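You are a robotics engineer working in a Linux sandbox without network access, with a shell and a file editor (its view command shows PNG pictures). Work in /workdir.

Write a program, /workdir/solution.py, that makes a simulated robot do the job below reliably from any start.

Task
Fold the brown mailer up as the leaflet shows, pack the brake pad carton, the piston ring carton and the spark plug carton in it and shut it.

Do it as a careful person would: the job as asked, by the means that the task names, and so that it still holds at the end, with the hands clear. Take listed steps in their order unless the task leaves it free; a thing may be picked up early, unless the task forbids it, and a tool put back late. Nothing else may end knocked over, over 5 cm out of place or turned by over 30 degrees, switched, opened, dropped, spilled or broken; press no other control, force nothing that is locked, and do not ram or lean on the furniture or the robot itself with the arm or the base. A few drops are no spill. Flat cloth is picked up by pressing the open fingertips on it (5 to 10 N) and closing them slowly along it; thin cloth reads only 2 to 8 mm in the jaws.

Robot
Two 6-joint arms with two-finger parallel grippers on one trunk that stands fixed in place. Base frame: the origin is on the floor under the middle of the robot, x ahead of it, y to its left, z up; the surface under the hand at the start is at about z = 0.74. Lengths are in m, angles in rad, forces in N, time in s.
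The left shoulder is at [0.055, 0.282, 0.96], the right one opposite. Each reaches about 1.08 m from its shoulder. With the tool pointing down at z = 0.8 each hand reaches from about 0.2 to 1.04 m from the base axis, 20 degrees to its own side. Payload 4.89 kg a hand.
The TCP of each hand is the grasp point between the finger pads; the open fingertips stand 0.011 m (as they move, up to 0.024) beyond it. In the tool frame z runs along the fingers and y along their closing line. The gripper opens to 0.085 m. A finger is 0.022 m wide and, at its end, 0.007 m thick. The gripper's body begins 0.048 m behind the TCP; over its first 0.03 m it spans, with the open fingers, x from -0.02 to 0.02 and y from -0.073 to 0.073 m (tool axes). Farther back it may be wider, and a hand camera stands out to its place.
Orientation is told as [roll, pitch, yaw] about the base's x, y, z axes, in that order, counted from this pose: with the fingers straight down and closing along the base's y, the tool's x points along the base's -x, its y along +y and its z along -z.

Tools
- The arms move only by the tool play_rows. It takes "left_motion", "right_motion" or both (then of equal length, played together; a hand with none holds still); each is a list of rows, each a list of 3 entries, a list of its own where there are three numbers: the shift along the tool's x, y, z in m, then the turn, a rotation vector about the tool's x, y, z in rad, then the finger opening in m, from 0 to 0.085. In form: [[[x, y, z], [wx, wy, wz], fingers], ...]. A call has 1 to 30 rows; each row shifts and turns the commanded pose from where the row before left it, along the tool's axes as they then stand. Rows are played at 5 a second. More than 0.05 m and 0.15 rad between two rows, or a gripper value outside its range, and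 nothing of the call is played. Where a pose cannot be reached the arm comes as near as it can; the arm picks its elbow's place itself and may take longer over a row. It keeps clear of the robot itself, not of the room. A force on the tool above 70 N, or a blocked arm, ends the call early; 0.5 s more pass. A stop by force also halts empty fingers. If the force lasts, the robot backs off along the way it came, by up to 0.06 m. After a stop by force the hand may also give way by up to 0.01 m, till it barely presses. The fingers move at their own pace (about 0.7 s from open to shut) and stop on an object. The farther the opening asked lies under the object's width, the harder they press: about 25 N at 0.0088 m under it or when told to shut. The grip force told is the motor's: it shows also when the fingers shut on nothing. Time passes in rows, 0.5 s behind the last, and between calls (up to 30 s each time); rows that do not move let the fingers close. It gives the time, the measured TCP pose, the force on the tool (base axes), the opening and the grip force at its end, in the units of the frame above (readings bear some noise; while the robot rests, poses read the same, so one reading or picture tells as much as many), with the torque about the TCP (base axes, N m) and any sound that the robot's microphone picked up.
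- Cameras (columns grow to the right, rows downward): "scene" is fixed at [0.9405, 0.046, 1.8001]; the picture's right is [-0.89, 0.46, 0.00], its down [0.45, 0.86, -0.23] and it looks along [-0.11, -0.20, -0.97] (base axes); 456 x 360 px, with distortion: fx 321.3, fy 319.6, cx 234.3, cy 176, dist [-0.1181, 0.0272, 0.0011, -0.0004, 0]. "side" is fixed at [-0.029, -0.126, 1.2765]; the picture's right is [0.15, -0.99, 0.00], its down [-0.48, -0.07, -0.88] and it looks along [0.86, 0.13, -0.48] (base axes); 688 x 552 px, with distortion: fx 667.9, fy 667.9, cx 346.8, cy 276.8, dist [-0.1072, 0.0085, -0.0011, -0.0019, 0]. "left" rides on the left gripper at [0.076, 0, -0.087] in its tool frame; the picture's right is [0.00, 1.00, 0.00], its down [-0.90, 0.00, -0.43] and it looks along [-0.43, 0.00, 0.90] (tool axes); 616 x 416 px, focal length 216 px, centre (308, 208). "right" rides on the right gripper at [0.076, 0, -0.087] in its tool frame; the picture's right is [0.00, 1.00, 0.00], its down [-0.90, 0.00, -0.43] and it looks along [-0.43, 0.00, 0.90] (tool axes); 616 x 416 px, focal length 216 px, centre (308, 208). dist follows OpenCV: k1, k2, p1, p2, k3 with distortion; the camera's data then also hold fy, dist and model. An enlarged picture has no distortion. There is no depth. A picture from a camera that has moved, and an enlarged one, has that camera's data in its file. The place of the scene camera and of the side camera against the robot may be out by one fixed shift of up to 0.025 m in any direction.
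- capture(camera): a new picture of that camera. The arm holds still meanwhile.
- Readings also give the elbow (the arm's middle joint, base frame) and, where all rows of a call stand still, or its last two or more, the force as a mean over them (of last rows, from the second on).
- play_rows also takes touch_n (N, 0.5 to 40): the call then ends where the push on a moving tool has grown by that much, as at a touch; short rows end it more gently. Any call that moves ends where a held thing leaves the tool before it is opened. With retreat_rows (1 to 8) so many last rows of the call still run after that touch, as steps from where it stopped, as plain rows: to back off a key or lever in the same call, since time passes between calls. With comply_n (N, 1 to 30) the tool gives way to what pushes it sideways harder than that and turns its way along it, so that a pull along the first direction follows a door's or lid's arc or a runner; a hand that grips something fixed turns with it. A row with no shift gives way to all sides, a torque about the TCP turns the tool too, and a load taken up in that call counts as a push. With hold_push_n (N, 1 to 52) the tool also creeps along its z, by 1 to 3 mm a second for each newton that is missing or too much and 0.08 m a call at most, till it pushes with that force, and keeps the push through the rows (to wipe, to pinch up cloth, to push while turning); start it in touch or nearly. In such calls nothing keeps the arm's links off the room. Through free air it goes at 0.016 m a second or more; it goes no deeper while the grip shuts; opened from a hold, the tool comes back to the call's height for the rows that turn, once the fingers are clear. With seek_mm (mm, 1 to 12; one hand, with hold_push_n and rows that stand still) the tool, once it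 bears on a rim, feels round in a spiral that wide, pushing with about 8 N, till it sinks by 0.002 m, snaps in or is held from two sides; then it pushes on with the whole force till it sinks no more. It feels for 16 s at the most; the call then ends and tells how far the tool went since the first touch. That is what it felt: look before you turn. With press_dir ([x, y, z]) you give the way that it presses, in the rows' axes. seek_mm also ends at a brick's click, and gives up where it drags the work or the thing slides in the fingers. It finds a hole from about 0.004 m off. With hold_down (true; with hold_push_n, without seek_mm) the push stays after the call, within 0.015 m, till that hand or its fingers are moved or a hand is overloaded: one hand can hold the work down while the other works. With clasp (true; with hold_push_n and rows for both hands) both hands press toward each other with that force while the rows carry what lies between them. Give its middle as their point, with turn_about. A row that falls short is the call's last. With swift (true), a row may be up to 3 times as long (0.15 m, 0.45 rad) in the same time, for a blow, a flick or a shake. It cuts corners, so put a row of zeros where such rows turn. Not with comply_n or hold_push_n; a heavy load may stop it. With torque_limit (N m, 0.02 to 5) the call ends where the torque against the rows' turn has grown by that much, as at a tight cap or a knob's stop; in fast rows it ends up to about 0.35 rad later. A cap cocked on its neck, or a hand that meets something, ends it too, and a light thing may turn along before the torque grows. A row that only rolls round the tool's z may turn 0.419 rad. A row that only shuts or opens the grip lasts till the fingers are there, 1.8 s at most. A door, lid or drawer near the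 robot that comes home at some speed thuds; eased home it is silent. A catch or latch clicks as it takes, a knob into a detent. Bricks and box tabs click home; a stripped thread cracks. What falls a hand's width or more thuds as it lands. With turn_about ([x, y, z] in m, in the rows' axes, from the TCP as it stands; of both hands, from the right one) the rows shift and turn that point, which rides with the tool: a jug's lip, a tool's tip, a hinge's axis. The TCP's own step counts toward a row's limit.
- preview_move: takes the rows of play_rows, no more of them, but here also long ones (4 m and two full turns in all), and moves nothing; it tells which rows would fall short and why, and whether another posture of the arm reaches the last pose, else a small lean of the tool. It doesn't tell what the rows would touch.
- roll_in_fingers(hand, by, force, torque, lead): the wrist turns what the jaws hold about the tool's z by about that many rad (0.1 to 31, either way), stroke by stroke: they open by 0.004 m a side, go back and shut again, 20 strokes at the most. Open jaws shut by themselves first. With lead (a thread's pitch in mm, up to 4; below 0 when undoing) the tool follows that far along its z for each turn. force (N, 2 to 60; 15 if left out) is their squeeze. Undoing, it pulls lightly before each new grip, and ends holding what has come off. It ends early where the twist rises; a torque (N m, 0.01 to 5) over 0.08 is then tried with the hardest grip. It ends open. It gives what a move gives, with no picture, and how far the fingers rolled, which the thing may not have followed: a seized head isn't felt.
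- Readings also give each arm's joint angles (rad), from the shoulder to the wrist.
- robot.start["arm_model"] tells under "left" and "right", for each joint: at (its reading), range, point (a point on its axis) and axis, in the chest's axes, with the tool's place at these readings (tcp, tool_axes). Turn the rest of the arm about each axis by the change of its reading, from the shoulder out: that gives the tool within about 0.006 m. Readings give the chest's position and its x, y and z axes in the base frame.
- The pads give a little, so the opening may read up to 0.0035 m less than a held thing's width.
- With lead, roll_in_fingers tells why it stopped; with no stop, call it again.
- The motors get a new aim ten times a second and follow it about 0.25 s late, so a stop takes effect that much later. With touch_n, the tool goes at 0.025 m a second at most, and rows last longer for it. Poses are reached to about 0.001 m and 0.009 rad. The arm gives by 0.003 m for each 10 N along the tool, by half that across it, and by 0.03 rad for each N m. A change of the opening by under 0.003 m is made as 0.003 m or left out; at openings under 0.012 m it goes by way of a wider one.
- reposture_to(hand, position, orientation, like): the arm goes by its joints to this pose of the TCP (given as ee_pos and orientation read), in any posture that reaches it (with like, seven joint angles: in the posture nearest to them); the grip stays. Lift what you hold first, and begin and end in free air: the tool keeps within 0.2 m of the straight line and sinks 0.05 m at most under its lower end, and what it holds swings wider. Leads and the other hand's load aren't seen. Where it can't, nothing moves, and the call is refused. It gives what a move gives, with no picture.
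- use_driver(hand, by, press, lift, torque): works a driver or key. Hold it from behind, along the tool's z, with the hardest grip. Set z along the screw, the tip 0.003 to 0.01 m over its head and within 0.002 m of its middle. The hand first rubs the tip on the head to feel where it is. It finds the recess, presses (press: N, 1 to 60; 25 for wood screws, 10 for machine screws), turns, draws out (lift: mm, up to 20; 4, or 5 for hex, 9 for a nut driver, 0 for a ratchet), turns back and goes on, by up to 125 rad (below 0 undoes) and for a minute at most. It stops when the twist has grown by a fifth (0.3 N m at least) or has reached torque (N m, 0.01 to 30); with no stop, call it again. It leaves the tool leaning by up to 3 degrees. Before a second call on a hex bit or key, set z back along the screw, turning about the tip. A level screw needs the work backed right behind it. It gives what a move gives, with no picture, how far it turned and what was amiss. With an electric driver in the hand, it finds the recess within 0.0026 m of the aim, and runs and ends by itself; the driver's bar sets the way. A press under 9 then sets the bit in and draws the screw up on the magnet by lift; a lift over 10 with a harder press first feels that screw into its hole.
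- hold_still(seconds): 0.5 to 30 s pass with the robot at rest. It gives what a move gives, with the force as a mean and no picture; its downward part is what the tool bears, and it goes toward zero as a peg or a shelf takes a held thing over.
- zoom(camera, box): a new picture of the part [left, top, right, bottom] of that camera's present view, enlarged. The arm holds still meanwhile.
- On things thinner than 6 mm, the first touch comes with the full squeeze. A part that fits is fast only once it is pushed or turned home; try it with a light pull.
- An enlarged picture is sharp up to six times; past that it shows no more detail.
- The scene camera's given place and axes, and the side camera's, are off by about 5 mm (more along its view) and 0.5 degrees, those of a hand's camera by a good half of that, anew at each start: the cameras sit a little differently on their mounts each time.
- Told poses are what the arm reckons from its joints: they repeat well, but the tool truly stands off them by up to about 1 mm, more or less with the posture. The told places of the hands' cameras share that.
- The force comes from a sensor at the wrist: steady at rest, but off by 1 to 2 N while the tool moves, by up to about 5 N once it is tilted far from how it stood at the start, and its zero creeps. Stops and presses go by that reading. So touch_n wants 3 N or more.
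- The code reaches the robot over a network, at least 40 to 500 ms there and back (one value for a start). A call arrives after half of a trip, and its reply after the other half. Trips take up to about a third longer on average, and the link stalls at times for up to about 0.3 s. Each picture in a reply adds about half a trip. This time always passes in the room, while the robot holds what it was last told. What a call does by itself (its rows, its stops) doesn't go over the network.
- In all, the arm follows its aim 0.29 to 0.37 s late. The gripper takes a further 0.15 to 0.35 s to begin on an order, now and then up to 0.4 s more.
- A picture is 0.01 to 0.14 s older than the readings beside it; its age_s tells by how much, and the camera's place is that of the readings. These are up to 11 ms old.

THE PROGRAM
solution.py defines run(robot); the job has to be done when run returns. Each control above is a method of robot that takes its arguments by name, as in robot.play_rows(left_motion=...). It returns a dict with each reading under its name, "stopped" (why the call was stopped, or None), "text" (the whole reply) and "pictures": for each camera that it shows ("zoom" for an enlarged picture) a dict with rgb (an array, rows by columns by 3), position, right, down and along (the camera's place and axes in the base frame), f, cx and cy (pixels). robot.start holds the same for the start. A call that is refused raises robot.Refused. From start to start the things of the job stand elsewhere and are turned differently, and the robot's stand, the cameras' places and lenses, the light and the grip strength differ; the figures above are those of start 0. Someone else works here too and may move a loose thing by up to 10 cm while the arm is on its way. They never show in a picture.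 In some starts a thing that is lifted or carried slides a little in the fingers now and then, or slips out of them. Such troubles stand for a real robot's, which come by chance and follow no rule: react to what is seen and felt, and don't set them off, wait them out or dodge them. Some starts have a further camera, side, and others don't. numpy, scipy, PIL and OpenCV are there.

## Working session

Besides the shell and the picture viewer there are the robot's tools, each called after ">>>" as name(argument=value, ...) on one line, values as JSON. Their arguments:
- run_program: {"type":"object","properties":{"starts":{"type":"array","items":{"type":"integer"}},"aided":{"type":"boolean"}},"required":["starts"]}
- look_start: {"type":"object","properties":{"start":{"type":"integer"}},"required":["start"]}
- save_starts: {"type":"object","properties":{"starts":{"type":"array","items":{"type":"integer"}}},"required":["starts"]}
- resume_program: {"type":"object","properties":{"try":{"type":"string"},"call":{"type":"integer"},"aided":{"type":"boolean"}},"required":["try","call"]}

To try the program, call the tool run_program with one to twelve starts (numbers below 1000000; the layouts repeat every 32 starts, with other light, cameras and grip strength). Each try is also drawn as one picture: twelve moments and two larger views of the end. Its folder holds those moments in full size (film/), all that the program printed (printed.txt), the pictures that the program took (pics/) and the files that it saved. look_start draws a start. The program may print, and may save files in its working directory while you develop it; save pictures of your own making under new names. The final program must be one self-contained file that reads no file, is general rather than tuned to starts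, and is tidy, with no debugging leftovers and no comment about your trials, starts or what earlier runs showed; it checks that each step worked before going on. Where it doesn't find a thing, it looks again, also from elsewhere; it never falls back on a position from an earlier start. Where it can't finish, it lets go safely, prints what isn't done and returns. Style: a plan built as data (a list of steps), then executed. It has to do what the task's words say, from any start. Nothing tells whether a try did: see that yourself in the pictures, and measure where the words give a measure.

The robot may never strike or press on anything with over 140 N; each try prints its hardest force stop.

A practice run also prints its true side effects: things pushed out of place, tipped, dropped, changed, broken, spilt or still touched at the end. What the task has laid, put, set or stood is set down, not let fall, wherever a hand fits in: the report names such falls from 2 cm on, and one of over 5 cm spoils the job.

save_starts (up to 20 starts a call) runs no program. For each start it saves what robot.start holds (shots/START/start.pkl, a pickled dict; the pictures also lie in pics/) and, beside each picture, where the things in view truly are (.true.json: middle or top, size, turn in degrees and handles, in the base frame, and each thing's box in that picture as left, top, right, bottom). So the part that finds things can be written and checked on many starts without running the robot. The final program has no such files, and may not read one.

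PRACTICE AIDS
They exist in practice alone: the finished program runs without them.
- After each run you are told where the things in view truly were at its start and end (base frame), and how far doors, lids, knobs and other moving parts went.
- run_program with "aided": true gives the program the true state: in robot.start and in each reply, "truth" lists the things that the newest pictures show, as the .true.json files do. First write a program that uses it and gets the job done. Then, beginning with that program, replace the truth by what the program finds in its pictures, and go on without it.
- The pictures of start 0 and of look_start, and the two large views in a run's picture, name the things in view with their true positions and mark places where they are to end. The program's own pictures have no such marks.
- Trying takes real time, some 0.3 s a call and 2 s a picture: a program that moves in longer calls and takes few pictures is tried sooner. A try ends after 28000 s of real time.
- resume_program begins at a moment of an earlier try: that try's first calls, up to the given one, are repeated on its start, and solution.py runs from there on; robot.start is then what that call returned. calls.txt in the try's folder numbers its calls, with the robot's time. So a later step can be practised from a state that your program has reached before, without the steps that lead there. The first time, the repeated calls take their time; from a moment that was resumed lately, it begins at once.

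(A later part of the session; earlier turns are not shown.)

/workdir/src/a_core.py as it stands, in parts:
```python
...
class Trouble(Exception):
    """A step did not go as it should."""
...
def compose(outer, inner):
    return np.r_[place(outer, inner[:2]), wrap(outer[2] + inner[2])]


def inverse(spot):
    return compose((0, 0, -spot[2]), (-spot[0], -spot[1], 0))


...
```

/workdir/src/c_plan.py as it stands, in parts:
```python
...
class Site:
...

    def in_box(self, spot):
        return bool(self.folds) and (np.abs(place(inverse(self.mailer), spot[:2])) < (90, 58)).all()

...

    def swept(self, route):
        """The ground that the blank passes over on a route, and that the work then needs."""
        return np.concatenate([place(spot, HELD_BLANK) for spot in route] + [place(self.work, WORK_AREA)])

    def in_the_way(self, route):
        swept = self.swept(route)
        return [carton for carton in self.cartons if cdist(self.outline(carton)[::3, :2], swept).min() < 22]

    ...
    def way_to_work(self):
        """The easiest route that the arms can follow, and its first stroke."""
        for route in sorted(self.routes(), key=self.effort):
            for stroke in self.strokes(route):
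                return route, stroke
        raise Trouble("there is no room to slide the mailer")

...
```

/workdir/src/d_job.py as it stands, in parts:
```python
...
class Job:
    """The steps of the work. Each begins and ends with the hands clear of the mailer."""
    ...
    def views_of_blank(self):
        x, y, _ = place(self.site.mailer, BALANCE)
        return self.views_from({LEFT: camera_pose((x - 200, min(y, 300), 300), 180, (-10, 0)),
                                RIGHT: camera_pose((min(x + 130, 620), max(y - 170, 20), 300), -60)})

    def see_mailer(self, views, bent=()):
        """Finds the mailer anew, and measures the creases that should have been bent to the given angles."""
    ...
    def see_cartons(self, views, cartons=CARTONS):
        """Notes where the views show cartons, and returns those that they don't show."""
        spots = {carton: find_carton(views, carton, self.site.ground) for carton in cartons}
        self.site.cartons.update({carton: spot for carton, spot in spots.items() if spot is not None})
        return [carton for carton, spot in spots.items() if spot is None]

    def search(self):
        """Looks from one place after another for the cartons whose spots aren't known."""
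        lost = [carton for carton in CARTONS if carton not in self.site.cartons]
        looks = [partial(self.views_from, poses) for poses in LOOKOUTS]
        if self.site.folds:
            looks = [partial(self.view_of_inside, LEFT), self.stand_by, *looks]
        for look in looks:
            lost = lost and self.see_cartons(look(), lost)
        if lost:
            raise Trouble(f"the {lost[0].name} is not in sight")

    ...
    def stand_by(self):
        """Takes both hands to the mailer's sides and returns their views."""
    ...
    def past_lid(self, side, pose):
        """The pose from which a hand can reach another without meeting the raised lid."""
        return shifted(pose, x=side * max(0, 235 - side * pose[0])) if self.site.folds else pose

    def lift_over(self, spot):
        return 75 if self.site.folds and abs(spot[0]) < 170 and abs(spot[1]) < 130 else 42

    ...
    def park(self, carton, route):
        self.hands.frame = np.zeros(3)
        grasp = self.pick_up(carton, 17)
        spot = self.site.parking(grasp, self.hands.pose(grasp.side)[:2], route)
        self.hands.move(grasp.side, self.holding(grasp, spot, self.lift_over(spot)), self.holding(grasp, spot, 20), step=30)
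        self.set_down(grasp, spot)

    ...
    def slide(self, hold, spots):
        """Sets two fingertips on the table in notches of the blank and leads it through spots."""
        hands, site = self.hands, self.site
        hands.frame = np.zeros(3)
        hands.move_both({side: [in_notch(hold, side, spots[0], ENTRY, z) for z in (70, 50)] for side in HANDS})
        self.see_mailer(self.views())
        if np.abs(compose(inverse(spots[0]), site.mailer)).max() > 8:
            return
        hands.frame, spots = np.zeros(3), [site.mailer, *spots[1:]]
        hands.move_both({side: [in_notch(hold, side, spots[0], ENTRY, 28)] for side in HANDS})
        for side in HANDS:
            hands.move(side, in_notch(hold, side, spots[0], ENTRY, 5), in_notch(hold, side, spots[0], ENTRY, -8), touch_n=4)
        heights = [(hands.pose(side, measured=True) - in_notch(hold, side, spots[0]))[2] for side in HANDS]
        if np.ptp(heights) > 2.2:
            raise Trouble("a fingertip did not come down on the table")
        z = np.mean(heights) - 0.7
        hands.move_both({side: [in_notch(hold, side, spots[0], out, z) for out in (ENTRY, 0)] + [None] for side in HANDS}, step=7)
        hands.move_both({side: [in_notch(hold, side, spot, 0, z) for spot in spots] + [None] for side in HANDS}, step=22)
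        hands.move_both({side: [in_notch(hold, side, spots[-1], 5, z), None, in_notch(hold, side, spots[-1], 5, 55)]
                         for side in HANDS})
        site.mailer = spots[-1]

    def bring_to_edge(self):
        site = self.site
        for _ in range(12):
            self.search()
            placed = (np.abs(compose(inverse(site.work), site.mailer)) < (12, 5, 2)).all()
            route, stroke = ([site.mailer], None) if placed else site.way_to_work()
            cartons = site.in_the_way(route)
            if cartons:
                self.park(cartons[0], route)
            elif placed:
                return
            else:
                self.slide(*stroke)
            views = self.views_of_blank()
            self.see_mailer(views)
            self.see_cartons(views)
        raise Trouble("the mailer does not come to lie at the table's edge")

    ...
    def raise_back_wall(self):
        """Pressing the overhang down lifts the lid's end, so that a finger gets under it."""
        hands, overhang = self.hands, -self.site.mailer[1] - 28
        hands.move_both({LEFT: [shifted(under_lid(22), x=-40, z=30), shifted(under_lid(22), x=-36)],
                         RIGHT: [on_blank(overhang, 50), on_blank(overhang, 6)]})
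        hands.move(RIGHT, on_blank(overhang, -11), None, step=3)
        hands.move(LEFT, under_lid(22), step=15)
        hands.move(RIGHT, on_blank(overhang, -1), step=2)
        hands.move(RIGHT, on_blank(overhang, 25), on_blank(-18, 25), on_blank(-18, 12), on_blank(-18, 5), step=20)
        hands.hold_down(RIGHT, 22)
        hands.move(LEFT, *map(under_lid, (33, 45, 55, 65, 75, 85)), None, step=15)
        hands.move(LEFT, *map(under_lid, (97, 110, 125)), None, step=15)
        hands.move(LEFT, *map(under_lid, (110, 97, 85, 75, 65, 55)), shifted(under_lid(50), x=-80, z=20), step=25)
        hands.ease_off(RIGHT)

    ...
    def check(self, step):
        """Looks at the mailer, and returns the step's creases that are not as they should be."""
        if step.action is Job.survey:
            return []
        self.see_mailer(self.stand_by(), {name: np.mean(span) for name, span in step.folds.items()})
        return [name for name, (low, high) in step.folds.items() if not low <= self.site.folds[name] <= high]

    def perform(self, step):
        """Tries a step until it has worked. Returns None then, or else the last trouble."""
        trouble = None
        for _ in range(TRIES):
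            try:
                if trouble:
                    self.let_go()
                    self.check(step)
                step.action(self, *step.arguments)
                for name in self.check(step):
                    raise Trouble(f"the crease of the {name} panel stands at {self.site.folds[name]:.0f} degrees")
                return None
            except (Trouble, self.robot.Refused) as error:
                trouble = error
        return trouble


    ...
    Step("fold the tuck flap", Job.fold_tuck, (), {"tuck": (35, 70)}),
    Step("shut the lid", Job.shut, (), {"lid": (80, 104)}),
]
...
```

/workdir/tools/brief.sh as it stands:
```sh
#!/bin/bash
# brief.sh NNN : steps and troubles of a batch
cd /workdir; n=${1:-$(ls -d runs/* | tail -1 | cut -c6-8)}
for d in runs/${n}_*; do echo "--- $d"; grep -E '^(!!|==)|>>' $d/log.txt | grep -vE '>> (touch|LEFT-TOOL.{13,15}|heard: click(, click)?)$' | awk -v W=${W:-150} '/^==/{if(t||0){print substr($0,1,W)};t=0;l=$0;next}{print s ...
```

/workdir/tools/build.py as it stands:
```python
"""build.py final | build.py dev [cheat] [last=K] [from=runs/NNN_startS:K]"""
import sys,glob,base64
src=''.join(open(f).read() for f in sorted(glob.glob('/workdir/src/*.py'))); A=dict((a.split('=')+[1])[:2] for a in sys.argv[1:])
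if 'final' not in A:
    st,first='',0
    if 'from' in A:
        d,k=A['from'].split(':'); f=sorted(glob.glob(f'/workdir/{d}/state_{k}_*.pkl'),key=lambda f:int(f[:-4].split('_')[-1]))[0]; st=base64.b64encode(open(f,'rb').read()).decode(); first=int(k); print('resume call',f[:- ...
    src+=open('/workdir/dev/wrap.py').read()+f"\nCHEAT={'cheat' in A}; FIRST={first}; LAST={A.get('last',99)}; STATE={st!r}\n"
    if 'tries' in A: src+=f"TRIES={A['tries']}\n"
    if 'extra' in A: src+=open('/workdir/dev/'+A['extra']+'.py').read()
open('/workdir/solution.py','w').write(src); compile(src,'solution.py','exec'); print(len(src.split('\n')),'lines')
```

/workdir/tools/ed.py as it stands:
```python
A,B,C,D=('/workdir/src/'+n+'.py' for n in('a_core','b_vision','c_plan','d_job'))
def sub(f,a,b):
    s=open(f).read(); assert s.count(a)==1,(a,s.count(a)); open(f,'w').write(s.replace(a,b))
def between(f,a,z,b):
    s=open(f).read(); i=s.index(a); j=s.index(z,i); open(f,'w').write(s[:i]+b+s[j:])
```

>>> run_program(starts=[6,30,2,20], aided=true)

```text
start 6: the program ran to its end; ended at 631 s after 299 calls; force stops 0; side effects: none; picture: runs/056_start6/film.png
truly, at the start (base frame, m): brown mailer middle [0.726, -0.133, 0.741], turned 170.0 degrees; brake pad carton middle [0.756, 0.178, 0.751], turned 97.0 degrees; brown mailer inside top [0.725, -0.137, 0.743], turned 170.0 degrees; piston ring carton middle [0.557, 0.032, 0.749], turned 37.0 degrees; spark plug carton middle [0.936, -0.385, 0.752], turned -56.0 degrees; brown mailer right lid wing middle [0.592, -0.284, 0.741], turned to 0.0 degrees (shut 90.0, open 0.0); brown mailer tuck flap middle [0.684, -0.379, 0.741], turned to -0.0 degrees (shut 90.0, open 0.0); brown mailer right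 back ear middle [0.592, -0.196, 0.741], turned to 0.0 degrees (shut 90.0, open 0.0); brown mailer lid middle [0.697, -0.3, 0.741], turned to -0.0 degrees (shut 90.0, open 0.0); brown mailer back wall middle [0.711, -0.217, 0.741], turned to -0.0 degrees (shut 90.0, open 0.0); brown mailer right wall top middle [0.573, -0.107, 0.741], turned to 0.0 degrees (shut 90.0, open 0.0); brown mailer right inner wall middle [0.544, -0.102, 0.741], turned to 0.0 degrees (shut 90.0, open 0.0); brown mailer right outer wall middle [0.602, -0.112, 0.741], turned to -0.0 degrees (shut 90.0, open 0.0); brown mailer left lid wing middle [0.802, -0.319, 0.741], turned to 0.0 degrees (shut 90.0, open 0.0); brown mailer left back ear middle [0.831, -0.236, 0.741], turned to 0.0 degrees (shut 90.0, open 0.0); brown mailer right front ear middle [0.621, -0.03, 0.741], turned to -0.0 degrees (shut 90.0, open 0.0)
truly, at the end (base frame, m): brown mailer middle [0.605, -0.146, 0.741], turned -47.0 degrees; brake pad carton middle [0.572, -0.106, 0.754], turned 44.0 degrees; brown mailer inside top [0.608, -0.143, 0.743], turned -47.0 degrees; piston ring carton middle [0.642, -0.178, 0.752], turned 134.0 degrees; spark plug carton middle [0.605, -0.141, 0.755], turned -136.0 degrees; brown mailer right wall top middle [0.671, -0.215, 0.794], turned to 94.2 degrees (shut 90.0, open 0.0); brown mailer left wall top middle [0.54, -0.077, 0.795], turned to 85.6 degrees (shut 90.0, open 0.0); brown mailer right back ear middle [0.694, -0.193, 0.766], turned to 89.5 degrees (shut 90.0, open 0.0); brown mailer left back ear middle [0.563, -0.055, 0.766], turned to 89.5 degrees (shut 90.0, open 0.0); brown mailer right outer wall middle [0.673, -0.218, 0.768], turned to 89.5 degrees (shut 90.0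, open 0.0); brown mailer left outer wall middle [0.537, -0.075, 0.768], turned to 89.5 degrees (shut 90.0, open 0.0); brown mailer right inner wall middle [0.668, -0.212, 0.768], turned to 85.0 degrees (shut 90.0, open 0.0); brown mailer right lid wing middle [0.665, -0.209, 0.773], turned to 90.8 degrees (shut 90.0, open 0.0); brown mailer left inner wall middle [0.542, -0.08, 0.769], turned to 93.6 degrees (shut 90.0, open 0.0); brown mailer left lid wing middle [0.545, -0.083, 0.773], turned to 90.6 degrees (shut 90.0, open 0.0); brown mailer right front ear middle [0.646, -0.238, 0.767], turned to 89.5 degrees (shut 90.0, open 0.0)
truly, parts that move: brown mailer right lid wing turns from 90 (shut) to 0 (open) degrees: 0 at the start, 0 to 172 on the way, 90.8 at the end; brown mailer tuck flap turns from 90 (shut) to 0 (open) degrees: -0 at the start, -0.1 to 114.7 on the way, 88.3 at the end; brown mailer right back ear turns from 90 (shut) to 0 (open) degrees: 0 at the start, -61.3 to 162.4 on the way, 89.5 at the end; brown mailer lid turns from 90 (shut) to 0 (open) degrees: -0 at the start, -6.9 to 91.2 on the way, 91.2 at the end; brown mailer back wall turns from 90 (shut) to 0 (open) degrees: -0 at the start, -0.2 to 158.4 on the way, 91.1 at the end; brown mailer right wall top turns from 90 (shut) to 0 (open) degrees: 0 at the start, -0.7 to 99.2 on the way, 94.2 at the end; brown mailer right inner wall turns from 90 (shut) to 0 (open) degrees: 0 at the start, 0 to 108.8 on the way, 85 at the end; brown mailer right outer wall turns from 90 (shut) to 0 (open) degrees: -0 at the start, -0 to 90.5 on the way, 89.5 at the end
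The mailer is folded, packed and shut.

start 30: the program ran to its end; ended at 56 s after 32 calls; force stops 0; side effects: none; picture: runs/056_start30/film.png
truly, at the start (base frame, m): brown mailer middle [0.77, -0.094, 0.742], turned -52.0 degrees; brake pad carton middle [0.623, 0.278, 0.751], turned -91.0 degrees; brown mailer inside top [0.773, -0.092, 0.743], turned -52.0 degrees; piston ring carton middle [0.845, 0.239, 0.749], turned -5.0 degrees; spark plug carton middle [1.026, -0.235, 0.752], turned -133.0 degrees; brown mailer front wall middle [0.703, -0.146, 0.741], turned to 0.0 degrees (shut 90.0, open 0.0); brown mailer left front ear middle [0.63, -0.05, 0.742], turned to 0.0 degrees (shut 90.0, open 0.0); brown mailer right front ear middle [0.777, -0.241, 0.741], turned to -0.0 degrees (shut 90.0, open 0.0); brown mailer left inner wall middle [0.658, 0.052, 0.742], turned to 0.0 degrees (shut 90.0, open 0.0); brown mailer left wall top middle [0.676, 0.029, 0.742], turned to -0.0 degrees (shut 90.0, open 0.0); brown mailer left outer wall middle [0.694, 0.005, 0.742], turned to 0.0 degrees (shut 90.0, open 0.0); brown mailer right outer wall middle [0.846, -0.193, 0.742], turned to 0.0 degrees (shut 90.0, open 0.0); brown mailer left back ear middle [0.763, 0.053, 0.742], turned to 0.0 degrees (shut 90.0, open 0.0); brown mailer right wall top middle [0.865, -0.217, 0.742], turned to -0.0 degrees (shut 90.0, open 0.0); brown mailer right inner wall middle [0.882, -0.24, 0.742], turned to -0.0 degrees (shut 90.0, open 0.0); brown mailer left lid wing middle [0.841, 0.094, 0.742], turned to 0.0 degrees (shut 90.0, open 0.0)
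truly, at the end (base frame, m): brown mailer middle [0.77, -0.094, 0.742], turned -52.0 degrees; brake pad carton middle [0.663, 0.371, 0.751], turned 45.0 degrees; brown mailer inside top [0.773, -0.092, 0.743], turned -52.0 degrees; piston ring carton middle [0.841, 0.268, 0.749], turned 19.0 degrees; spark plug carton middle [1.026, -0.235, 0.752], turned -133.0 degrees; brown mailer right inner wall middle [0.882, -0.24, 0.742], turned to -0.0 degrees (shut 90.0, open 0.0); brown mailer right wall top middle [0.865, -0.217, 0.742], turned to -0.0 degrees (shut 90.0, open 0.0); brown mailer right outer wall middle [0.846, -0.193, 0.742], turned to 0.0 degrees (shut 90.0, open 0.0); brown mailer right back ear middle [0.911, -0.139, 0.742], turned to 0.0 degrees (shut 90.0, open 0.0); brown mailer left back ear middle [0.763, 0.053, 0.742], turned to 0.0 degrees (shut 90.0, open 0.0); brown mailer right front ear middle [0.777, -0.241, 0.741], turned to -0.0 degrees (shut 90.0, open 0.0); brown mailer left inner wall middle [0.658, 0.052, 0.742], turned to 0.0 degrees (shut 90.0, open 0.0); brown mailer left lid wing middle [0.841, 0.094, 0.742], turned to 0.0 degrees (shut 90.0, open 0.0); brown mailer left wall top middle [0.676, 0.029, 0.742], turned to -0.0 degrees (shut 90.0, open 0.0); brown mailer right lid wing middle [0.971, -0.074, 0.742], turned to -0.0 degrees (shut 90.0, open 0.0); brown mailer left outer wall middle [0.694, 0.005, 0.742], turned to 0.0 degrees (shut 90.0, open 0.0)
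truly, parts that move: brown mailer front wall turns from 90 (shut) to 0 (open) degrees: 0 at the start, 0 to 0 on the way, 0 at the end; brown mailer left front ear turns from 90 (shut) to 0 (open) degrees: 0 at the start, 0 to 0 on the way, 0 at the end; brown mailer right front ear turns from 90 (shut) to 0 (open) degrees: -0 at the start, -0 to -0 on the way, -0 at the end; brown mailer left inner wall turns from 90 (shut) to 0 (open) degrees: 0 at the start, 0 to 0 on the way, 0 at the end; brown mailer left wall top turns from 90 (shut) to 0 (open) degrees: -0 at the start, -0 to -0 on the way, -0 at the end; brown mailer left outer wall turns from 90 (shut) to 0 (open) degrees: 0 at the start, 0 to 0 on the way, 0 at the end; brown mailer right outer wall turns from 90 (shut) to 0 (open) degrees: 0 at the start, 0 to 0 on the way, 0 at the end; brown mailer left back ear turns from 90 (shut) to 0 (open) degrees: 0 at the start, 0 to 0 on the way, 0 at the end
Stopped: a pose is out of reach.
Not done: slide the mailer to the table's edge; raise the back wall; crease the back wall; raise the front wall; fold in the right ears; fold in the left ears; roll the left wall over and lock it; roll the right wall over and lock it; pack the piston ring carton; pack the brake pad carton; pack the spark plug carton; fold the lid's right wing; fold the lid's left wing; fold the tuck flap; shut the lid.

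start 2: the program ran to its end; ended at 65 s after 35 calls; force stops 1, the hardest at 70 N; side effects: none; picture: runs/056_start2/film.png
truly, at the start (base frame, m): brown mailer middle [0.774, -0.047, 0.741], turned 58.0 degrees; brake pad carton middle [0.746, 0.231, 0.751], turned -40.0 degrees; brown mailer inside top [0.771, -0.045, 0.743], turned 58.0 degrees; piston ring carton middle [0.534, 0.241, 0.749], turned 158.0 degrees; spark plug carton middle [0.956, -0.286, 0.752], turned 110.0 degrees; brown mailer tuck flap middle [0.563, 0.087, 0.741], turned to -0.0 degrees (shut 90.0, open 0.0); brown mailer left inner wall middle [0.675, -0.203, 0.741], turned to 0.0 degrees (shut 90.0, open 0.0); brown mailer right lid wing middle [0.686, 0.134, 0.741], turned to 0.0 degrees (shut 90.0, open 0.0); brown mailer lid middle [0.631, 0.044, 0.741], turned to -0.0 degrees (shut 90.0, open 0.0); brown mailer left wall top middle [0.691, -0.178, 0.741], turned to 0.0 degrees (shut 90.0, open 0.0); brown mailer left back ear middle [0.638, -0.104, 0.741], turned to 0.0 degrees (shut 90.0, open 0.0); brown mailer left outer wall middle [0.707, -0.153, 0.741], turned to -0.0 degrees (shut 90.0, open 0.0); brown mailer left lid wing middle [0.572, -0.045, 0.741], turned to 0.0 degrees (shut 90.0, open 0.0); brown mailer left front ear middle [0.78, -0.194, 0.741], turned to -0.0 degrees (shut 90.0, open 0.0); brown mailer right back ear middle [0.768, 0.1, 0.741], turned to 0.0 degrees (shut 90.0, open 0.0); brown mailer back wall middle [0.702, -0.001, 0.741], turned to -0.0 degrees (shut 90.0, open 0.0)
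truly, at the end (base frame, m): brown mailer middle [0.733, -0.064, 0.741], turned 19.0 degrees; brake pad carton middle [0.77, 0.3, 0.751], turned 45.0 degrees; brown mailer inside top [0.732, -0.061, 0.743], turned 19.0 degrees; piston ring carton middle [0.534, 0.241, 0.749], turned 158.0 degrees; spark plug carton middle [0.956, -0.286, 0.752], turned 110.0 degrees; brown mailer left lid wing middle [0.576, 0.062, 0.742], turned to -0.0 degrees (shut 90.0, open 0.0); brown mailer lid middle [0.677, 0.095, 0.742], turned to -0.0 degrees (shut 90.0, open 0.0); brown mailer right lid wing middle [0.776, 0.132, 0.742], turned to 0.1 degrees (shut 90.0, open 0.0); brown mailer tuck flap middle [0.65, 0.171, 0.742], turned to 0.1 degrees (shut 90.0, open 0.0); brown mailer left back ear middle [0.591, -0.025, 0.742], turned to 0.2 degrees (shut 90.0, open 0.0); brown mailer back wall middle [0.705, 0.016, 0.742], turned to 0.0 degrees (shut 90.0, open 0.0); brown mailer right back ear middle [0.819, 0.055, 0.742], turned to 0.1 degrees (shut 90.0, open 0.0); brown mailer left outer wall middle [0.615, -0.106, 0.742], turned to 0.2 degrees (shut 90.0, open 0.0); brown mailer left wall top middle [0.587, -0.116, 0.742], turned to 0.0 degrees (shut 90.0, open 0.0); brown mailer left inner wall middle [0.559, -0.126, 0.742], turned to 0.0 degrees (shut 90.0, open 0.0); brown mailer right outer wall middle [0.851, -0.023, 0.742], turned to 0.0 degrees (shut 90.0, open 0.0)
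truly, parts that move: brown mailer tuck flap turns from 90 (shut) to 0 (open) degrees: -0 at the start, -0 to 0.1 on the way, 0.1 at the end; brown mailer left inner wall turns from 90 (shut) to 0 (open) degrees: 0 at the start, 0 to 0 on the way, 0 at the end; brown mailer right lid wing turns from 90 (shut) to 0 (open) degrees: 0 at the start, 0 to 0.1 on the way, 0.1 at the end; brown mailer lid turns from 90 (shut) to 0 (open) degrees: -0 at the start, -0 to -0 on the way, -0 at the end; brown mailer left wall top turns from 90 (shut) to 0 (open) degrees: 0 at the start, 0 to 0 on the way, 0 at the end; brown mailer left back ear turns from 90 (shut) to 0 (open) degrees: 0 at the start, 0 to 0.2 on the way, 0.2 at the end; brown mailer left outer wall turns from 90 (shut) to 0 (open) degrees: -0 at the start, -0 to 0.2 on the way, 0.2 at the end; brown mailer left lid wing turns from 90 (shut) to 0 (open) degrees: 0 at the start, 0 to 0 on the way, -0 at the end
Stopped: a pose is out of reach.
Not done: slide the mailer to the table's edge; raise the back wall; crease the back wall; raise the front wall; fold in the right ears; fold in the left ears; roll the left wall over and lock it; roll the right wall over and lock it; pack the piston ring carton; pack the brake pad carton; pack the spark plug carton; fold the lid's right wing; fold the lid's left wing; fold the tuck flap; shut the lid.

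start 20: the program ran to its end; ended at 526 s after 271 calls; force stops 0; side effects: none; picture: runs/056_start20/film.png
truly, at the start (base frame, m): brown mailer middle [0.694, -0.12, 0.741], turned -107.0 degrees; brake pad carton middle [0.605, 0.134, 0.751], turned 108.0 degrees; brown mailer inside top [0.698, -0.121, 0.743], turned -107.0 degrees; piston ring carton middle [0.501, 0.09, 0.749], turned 167.0 degrees; spark plug carton middle [1.043, -0.361, 0.752], turned 142.0 degrees; brown mailer right inner wall middle [0.64, -0.296, 0.741], turned to -0.0 degrees (shut 90.0, open 0.0); brown mailer right wall top middle [0.649, -0.268, 0.741], turned to -0.0 degrees (shut 90.0, open 0.0); brown mailer right outer wall middle [0.658, -0.24, 0.741], turned to -0.0 degrees (shut 90.0, open 0.0); brown mailer right back ear middle [0.739, -0.26, 0.741], turned to 0.0 degrees (shut 90.0, open 0.0); brown mailer right front ear middle [0.578, -0.211, 0.741], turned to -0.0 degrees (shut 90.0, open 0.0); brown mailer right lid wing middle [0.827, -0.271, 0.741], turned to 0.0 degrees (shut 90.0, open 0.0); brown mailer back wall middle [0.776, -0.145, 0.741], turned to -0.0 degrees (shut 90.0, open 0.0); brown mailer front wall middle [0.612, -0.095, 0.741], turned to 0.0 degrees (shut 90.0, open 0.0); brown mailer lid middle [0.856, -0.169, 0.741], turned to -0.0 degrees (shut 90.0, open 0.0); brown mailer left front ear middle [0.649, 0.02, 0.741], turned to -0.0 degrees (shut 90.0, open 0.0); brown mailer tuck flap middle [0.933, -0.193, 0.741], turned to -0.0 degrees (shut 90.0, open 0.0)
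truly, at the end (base frame, m): brown mailer middle [0.607, -0.151, 0.741], turned -45.0 degrees; brake pad carton middle [0.568, -0.109, 0.754], turned -137.0 degrees; piston ring carton middle [0.643, -0.184, 0.752], turned -135.0 degrees; spark plug carton middle [0.607, -0.147, 0.755], turned -135.0 degrees; brown mailer right wall top middle [0.674, -0.219, 0.794], turned to 93.3 degrees (shut 90.0, open 0.0); brown mailer left wall top middle [0.54, -0.083, 0.795], turned to 87.2 degrees (shut 90.0, open 0.0); brown mailer right back ear middle [0.697, -0.196, 0.766], turned to 89.5 degrees (shut 90.0, open 0.0); brown mailer left back ear middle [0.563, -0.06, 0.766], turned to 89.5 degrees (shut 90.0, open 0.0); brown mailer right outer wall middle [0.676, -0.221, 0.768], turned to 89.5 degrees (shut 90.0, open 0.0); brown mailer left outer wall middle [0.538, -0.081, 0.768], turned to 89.5 degrees (shut 90.0, open 0.0); brown mailer right lid wing middle [0.668, -0.213, 0.773], turned to 89.3 degrees (shut 90.0, open 0.0); brown mailer right inner wall middle [0.671, -0.216, 0.768], turned to 85.9 degrees (shut 90.0, open 0.0); brown mailer left inner wall middle [0.543, -0.086, 0.769], turned to 92.0 degrees (shut 90.0, open 0.0); brown mailer left lid wing middle [0.545, -0.089, 0.773], turned to 88.9 degrees (shut 90.0, open 0.0); brown mailer right front ear middle [0.65, -0.242, 0.767], turned to 89.5 degrees (shut 90.0, open 0.0); brown mailer left front ear middle [0.516, -0.106, 0.767], turned to 89.5 degrees (shut 90.0, open 0.0)
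truly, parts that move: brown mailer right inner wall turns from 90 (shut) to 0 (open) degrees: -0 at the start, -0 to 107.8 on the way, 85.9 at the end; brown mailer right wall top turns from 90 (shut) to 0 (open) degrees: -0 at the start, -0.6 to 99.1 on the way, 93.3 at the end; brown mailer right outer wall turns from 90 (shut) to 0 (open) degrees: -0 at the start, -0 to 90.5 on the way, 89.5 at the end; brown mailer right back ear turns from 90 (shut) to 0 (open) degrees: 0 at the start, -61.1 to 162.7 on the way, 89.5 at the end; brown mailer right front ear turns from 90 (shut) to 0 (open) degrees: -0 at the start, -1.4 to 165 on the way, 89.5 at the end; brown mailer right lid wing turns from 90 (shut) to 0 (open) degrees: 0 at the start, 0 to 172 on the way, 89.3 at the end; brown mailer back wall turns from 90 (shut) to 0 (open) degrees: -0 at the start, -0.2 to 158.4 on the way, 91.4 at the end; brown mailer front wall turns from 90 (shut) to 0 (open) degrees: 0 at the start, -3.1 to 135 on the way, 89.1 at the end
The mailer is folded, packed and shut.
```

```bash
cd /workdir && tools/brief.sh
```

```text
--- runs/056_start2
#30 slide L 247,359,-0.2 F0,-1,0 g0.0 ERR-23,-9,1 R 232,114,0.1 F-0,-0,1 g0.0 ERR12,-14,1 | @-36,26,-39 >> stopped in row 11 (left hand): the force on
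!! Trouble the arm was stopped (stopped in row 11 (left hand): the force on the tool passed its limit at 70 N (the readings are from after the stop); 
#33 stand_by L 111,145,95.0 F0,-0,-0 g0.0 ERR331,85,-34 R -0,213,95.2 F-0,-0,0 g0.0 ERR-220,153,-34 |  >> left hand out of reach, approached as far as
!! Trouble a pose is out of reach
== 1 slide the mailer to the table's edge #7-33 t62 @-36,26,-39
== 1 slide the mailer to the table's edge #7-33 t62 @-36,26,-39
--- runs/056_start20
== 15 shut the lid #254-271 t526 F=89 B=91 Lid=91 T=89 LFE=90 RFE=90 LBE=90 RBE=90 LO=90 LT=87 LI=92 RO=90 RT=93 RI=86 LW=89 RW=89 @-0,1,0
--- runs/056_start30
!! Trouble a carton slipped from the fingers
#30 stand_by L -233,134,124.2 F-0,0,0 g0.0 ERR-16,73,-6 R 214,26,177.6 F0,-0,-0 g0.0 ERR-3,-34,48 |  >> right hand out of reach, approached as far as 
!! Trouble a pose is out of reach
== 1 slide the mailer to the table's edge #7-30 t54 @-1,-1,1
#32 let_go R 215,25,186.6 F0,-1,-0 g0.0 ERR-9,-1,-61 |  >> right hand out of reach, approached as far as the arm can: row 1 (row 1: joint 3 at its end
!! Trouble a pose is out of reach
== 1 slide the mailer to the table's edge #7-30 t54 @-1,-1,1
--- runs/056_start6
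!! Trouble the crease of the lid panel stands at 80 degrees
== 15 shut the lid #267-299 t630 F=89 B=91 Lid=91 T=88 LFE=90 RFE=90 LBE=90 RBE=90 LO=90 LT=86 LI=94 RO=90 RT=94 RI=85 LW=91 RW=91 @1,-0,-0
== 15 shut the lid #267-299 t630 F=89 B=91 Lid=91 T=88 LFE=90 RFE=90 LBE=90 RBE=90 LO=90 LT=86 LI=94 RO=90 RT=94 RI=85 LW=91 RW=91 @1,-0,-0
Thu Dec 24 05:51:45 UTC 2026
```

```bash
cd /workdir && grep -E '^#(2[1-9]|3[0-2]) ' runs/056_start2/log.txt | cut -c1-330; sed -n '/#18 /,$p' runs/056_start30/log.txt | cut -c1-150 | head -20; grep -E '^#.* slide.*@' runs/056_start6/log.txt runs/056_start20/log.txt | cut -c15-150
```

```text
#23 slide L 160,276,49.3 F0,-0,0 g0.0 R 333,44,51.2 F0,0,1 g0.0 | 
#26 slide L 160,275,27.5 F0,-0,0 g0.0 R 333,43,28.9 F-0,-0,1 g0.0 | 
#27 slide L 160,276,0.1 F0,-0,2 g0.0 ERR-1,1,8 |  >> touch
#28 slide R 333,43,-0.2 F0,0,1 g0.0 ERR-0,-0,8 |  >> touch
#29 slide L 180,258,-0.2 F-1,1,4 g0.0 R 337,68,-0.2 F-0,-2,3 g0.0 | 
#30 slide L 247,359,-0.2 F0,-1,0 g0.0 ERR-23,-9,1 R 232,114,0.1 F-0,-0,1 g0.0 ERR12,-14,1 | @-36,26,-39 >> stopped in row 11 (left hand): the force on the tool passed its limit at 70 N (the readings are from after the
#31 let_go L 247,359,69.9 F-0,-1,-1 g0.0 | 
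#32 let_go R 233,114,69.8 F0,-0,0 g0.0 | 
#18 views_from L 361,178,204.0 F-0,0,0 g0.0 R 559,85,189.3 F0,0,-0 g0.0 | 
  see#20 err 0.5,0.9,-0.6 -> 500
  cartons#20 blue err 1,2,-0 yellow err 1,0,1
#21 pick_up L 278,419,58.1 F0,-0,0 g80.8 | 
  cartons#22 blue err 1,1,-0
#23 pick_up L 277,416,27.8 F0,0,0 g80.8 | 
#24 pick_up L 277,417,5.0 F0,0,0 g80.8 | 
#25 pick_up L 278,417,4.1 F0,0,0 g55.3/28N | 
#26 pick_up L 277,417,45.9 F0,-0,-0 g55.3/29N | pis@-219,261,48z51
#27 park L 231,453,44.5 F1,0,0 g45.5 ERR1,-2,22 | pis@-245,276,72z9 >> LEFT-TOOL row 7 (left h
!! Trouble a carton slipped from the fingers
#28 let_go L 230,443,115.1 F0,-0,0 g55.6 | 
#29 let_go R 559,85,259.6 F-0,-0,-0 g0.0 | 
#30 stand_by L -233,134,124.2 F-0,0,0 g0.0 ERR-16,73,-6 R 214,26,177.6 F0,-0,-0 g0.0 ERR-3,-34,48 |  >> right hand out of reach, approached as far as 
!! Trouble a pose is out of reach
== 1 slide the mailer to the table's edge #7-30 t54 @-1,-1,1
#31 let_go L -243,131,194.2 F0,-0,0 g0.0 | 
#32 let_go R 215,25,186.6 F0,-1,-0 g0.0 ERR-9,-1,-61 |  >> right hand out of reach, approached as far as the arm can: row 1 (row 1: joint 3 at its end
!! Trouble a pose is out of reach
6/log.txt:#43 slide L 243,27,-1.0 F-3,1,4 g0.0 R 548,288,3.2 F3,-2,2 g0.0 | @62,-62,51
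6/log.txt:#44 slide L 240,23,54.9 F0,1,-0 g0.0 R 551,292,59.0 F1,-1,-2 g0.0 | @64,-62,51
6/log.txt:#55 slide L 153,32,-0.8 F-0,1,0 g0.0 R 438,224,-0.3 F3,-2,4 g0.0 | @72,6,90
6/log.txt:#67 slide L 204,194,-0.5 F-1,1,2 g0.0 R 445,195,0.0 F1,2,2 g0.0 | @7,-34,3
20/log.txt:#41 slide L 158,32,-0.4 F0,2,4 g0.0 R 443,225,-0.4 F1,-2,3 g0.0 | @15,-64,59
20/log.txt:#53 slide L 209,195,-0.6 F-0,2,3 g0.0 R 450,194,-0.2 F-1,2,2 g0.0 | @6,-35,3
```

```bash
cd /workdir && cat > tmp/e.py <<'E'
exec(open('/workdir/tools/ed.py').read())
sub(D,'z = np.mean(heights) - 0.7','z = np.mean(heights) + 0.1')
between(D,'    def bring_to_edge(self):','    # Walls','''    def bring_to_edge(self):
        site = self.site
        for _ in range(12):
            self.search()
            route, stroke = ([site.mailer], None) if site.at_work() else site.way_to_work()
            cartons = site.in_the_way(route)
            if cartons:
                self.park(cartons[0], route)
            elif stroke:
                self.slide(*stroke)
            else:
                return
            self.see_blank()
        raise Trouble("the mailer does not come to lie at the table's edge")

''')
sub(D,'''    def search(self):''','''    def see_blank(self):
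        views = self.views_of_blank()
        self.see_mailer(views)
        self.see_cartons(views)

    def search(self):''')
between(D,'''        if step.action is Job.survey:''','''        return [name for name, (low''','''        if self.site.work is None:
            return []
        if self.site.folds or self.site.at_work():
            self.see_mailer(self.stand_by(), {name: np.mean(span) for name, span in step.folds.items()})
        else:
            self.see_blank()
''')
sub(D,'if not low <= self.site.folds[name] <= high]','if not low <= self.site.folds.get(name, 0) <= high]')
sub(D,'''raise Trouble(f"the crease of the {name} panel stands at {self.site.folds[name]:.0f} degrees")''','''raise Trouble(f"the {name} panel does not stand as it should")''')
sub(D,'{"lid": (80, 104)}','{"lid": (78, 104)}')
sub(C,'''    def swept(self, route):''','''    def at_work(self):
        return (np.abs(compose(inverse(self.work), self.mailer)) < (12, 5, 2)).all()

    def swept(self, route):''')
E
python3 tmp/e.py; grep -E '(bra|pis|spa)@' runs/05[56]*/log.txt | grep -vE 'park|carry_in|set_down|push|fold_|shut|/[0-9]+N' | cut -c6-140 | head; sed -n 4,9p runs/055_start0/log.txt | cut -c1-140
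```

```text
055_start10/log.txt:#174 pick_up L -193,394,58.1 F-1,1,-2 g75.9 | bra@-92,390,-142z11
056_start2/log.txt:#8 pick_up L 211,391,56.9 F0,0,-0 g76.5 | bra@277,192,-107z11
056_start6/log.txt:#8 pick_up L 206,410,57.2 F-0,1,1 g76.4 | bra@-49,-333,-83z11
== 0 find the things #0-7 t12 @0,1,1
#8 pick_up L 138,248,56.9 F-0,0,-0 g76.4 | 
  cartons#9 red err 1,0,0
#10 pick_up L 140,247,28.7 F-0,0,-0 g76.4 | 
#11 pick_up L 140,247,5.6 F-0,1,-0 g76.4 | 
#12 pick_up L 141,246,5.2 F-0,0,-0 g52.0/22N | 
```

```bash
cd /workdir && cat > tmp/e.py <<'E'
exec(open('/workdir/tools/ed.py').read())
sub(C,'''    def in_box(self, spot):
        return bool(self.folds) and''','''    def raised(self):
        return self.folds.get("back", 0) > 20

    def in_box(self, spot):
        return self.raised() and''')
sub(D,'''        if self.site.folds:
            looks''','''        if self.site.raised():
            looks''')
sub(D,'pose[0])) if self.site.folds else pose','pose[0])) if self.site.raised() else pose')
sub(D,'75 if self.site.folds and','75 if self.site.raised() and')
sub(D,'''        if self.site.work is None:
            return []
        if self.site.folds or''','''        if step.action is Job.survey:
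            return []
        if self.site.raised() or''')
sub(D,'''        hands, overhang = self.hands, -self''','''        if not (self.site.at_work() or self.site.raised()):
            self.bring_to_edge()
            self.see_mailer(self.stand_by())
        hands, overhang = self.hands, -self''')
E
python3 tmp/e.py; python3 tools/dry.py 30 | tail -2;  python3 tools/build.py dev
```

```text
  #163 t371 fold_wing:1419 reach 12 mailer 10
    park red->[ 55. 380.] park blue->[230. 455.] slide[(-120, 122, 0, 0), (120, 122, 0, 18)]->[290.  73.   0.] yellow:24,0,+24 | calls 200 time 462 cpu 7
1642 lines
```

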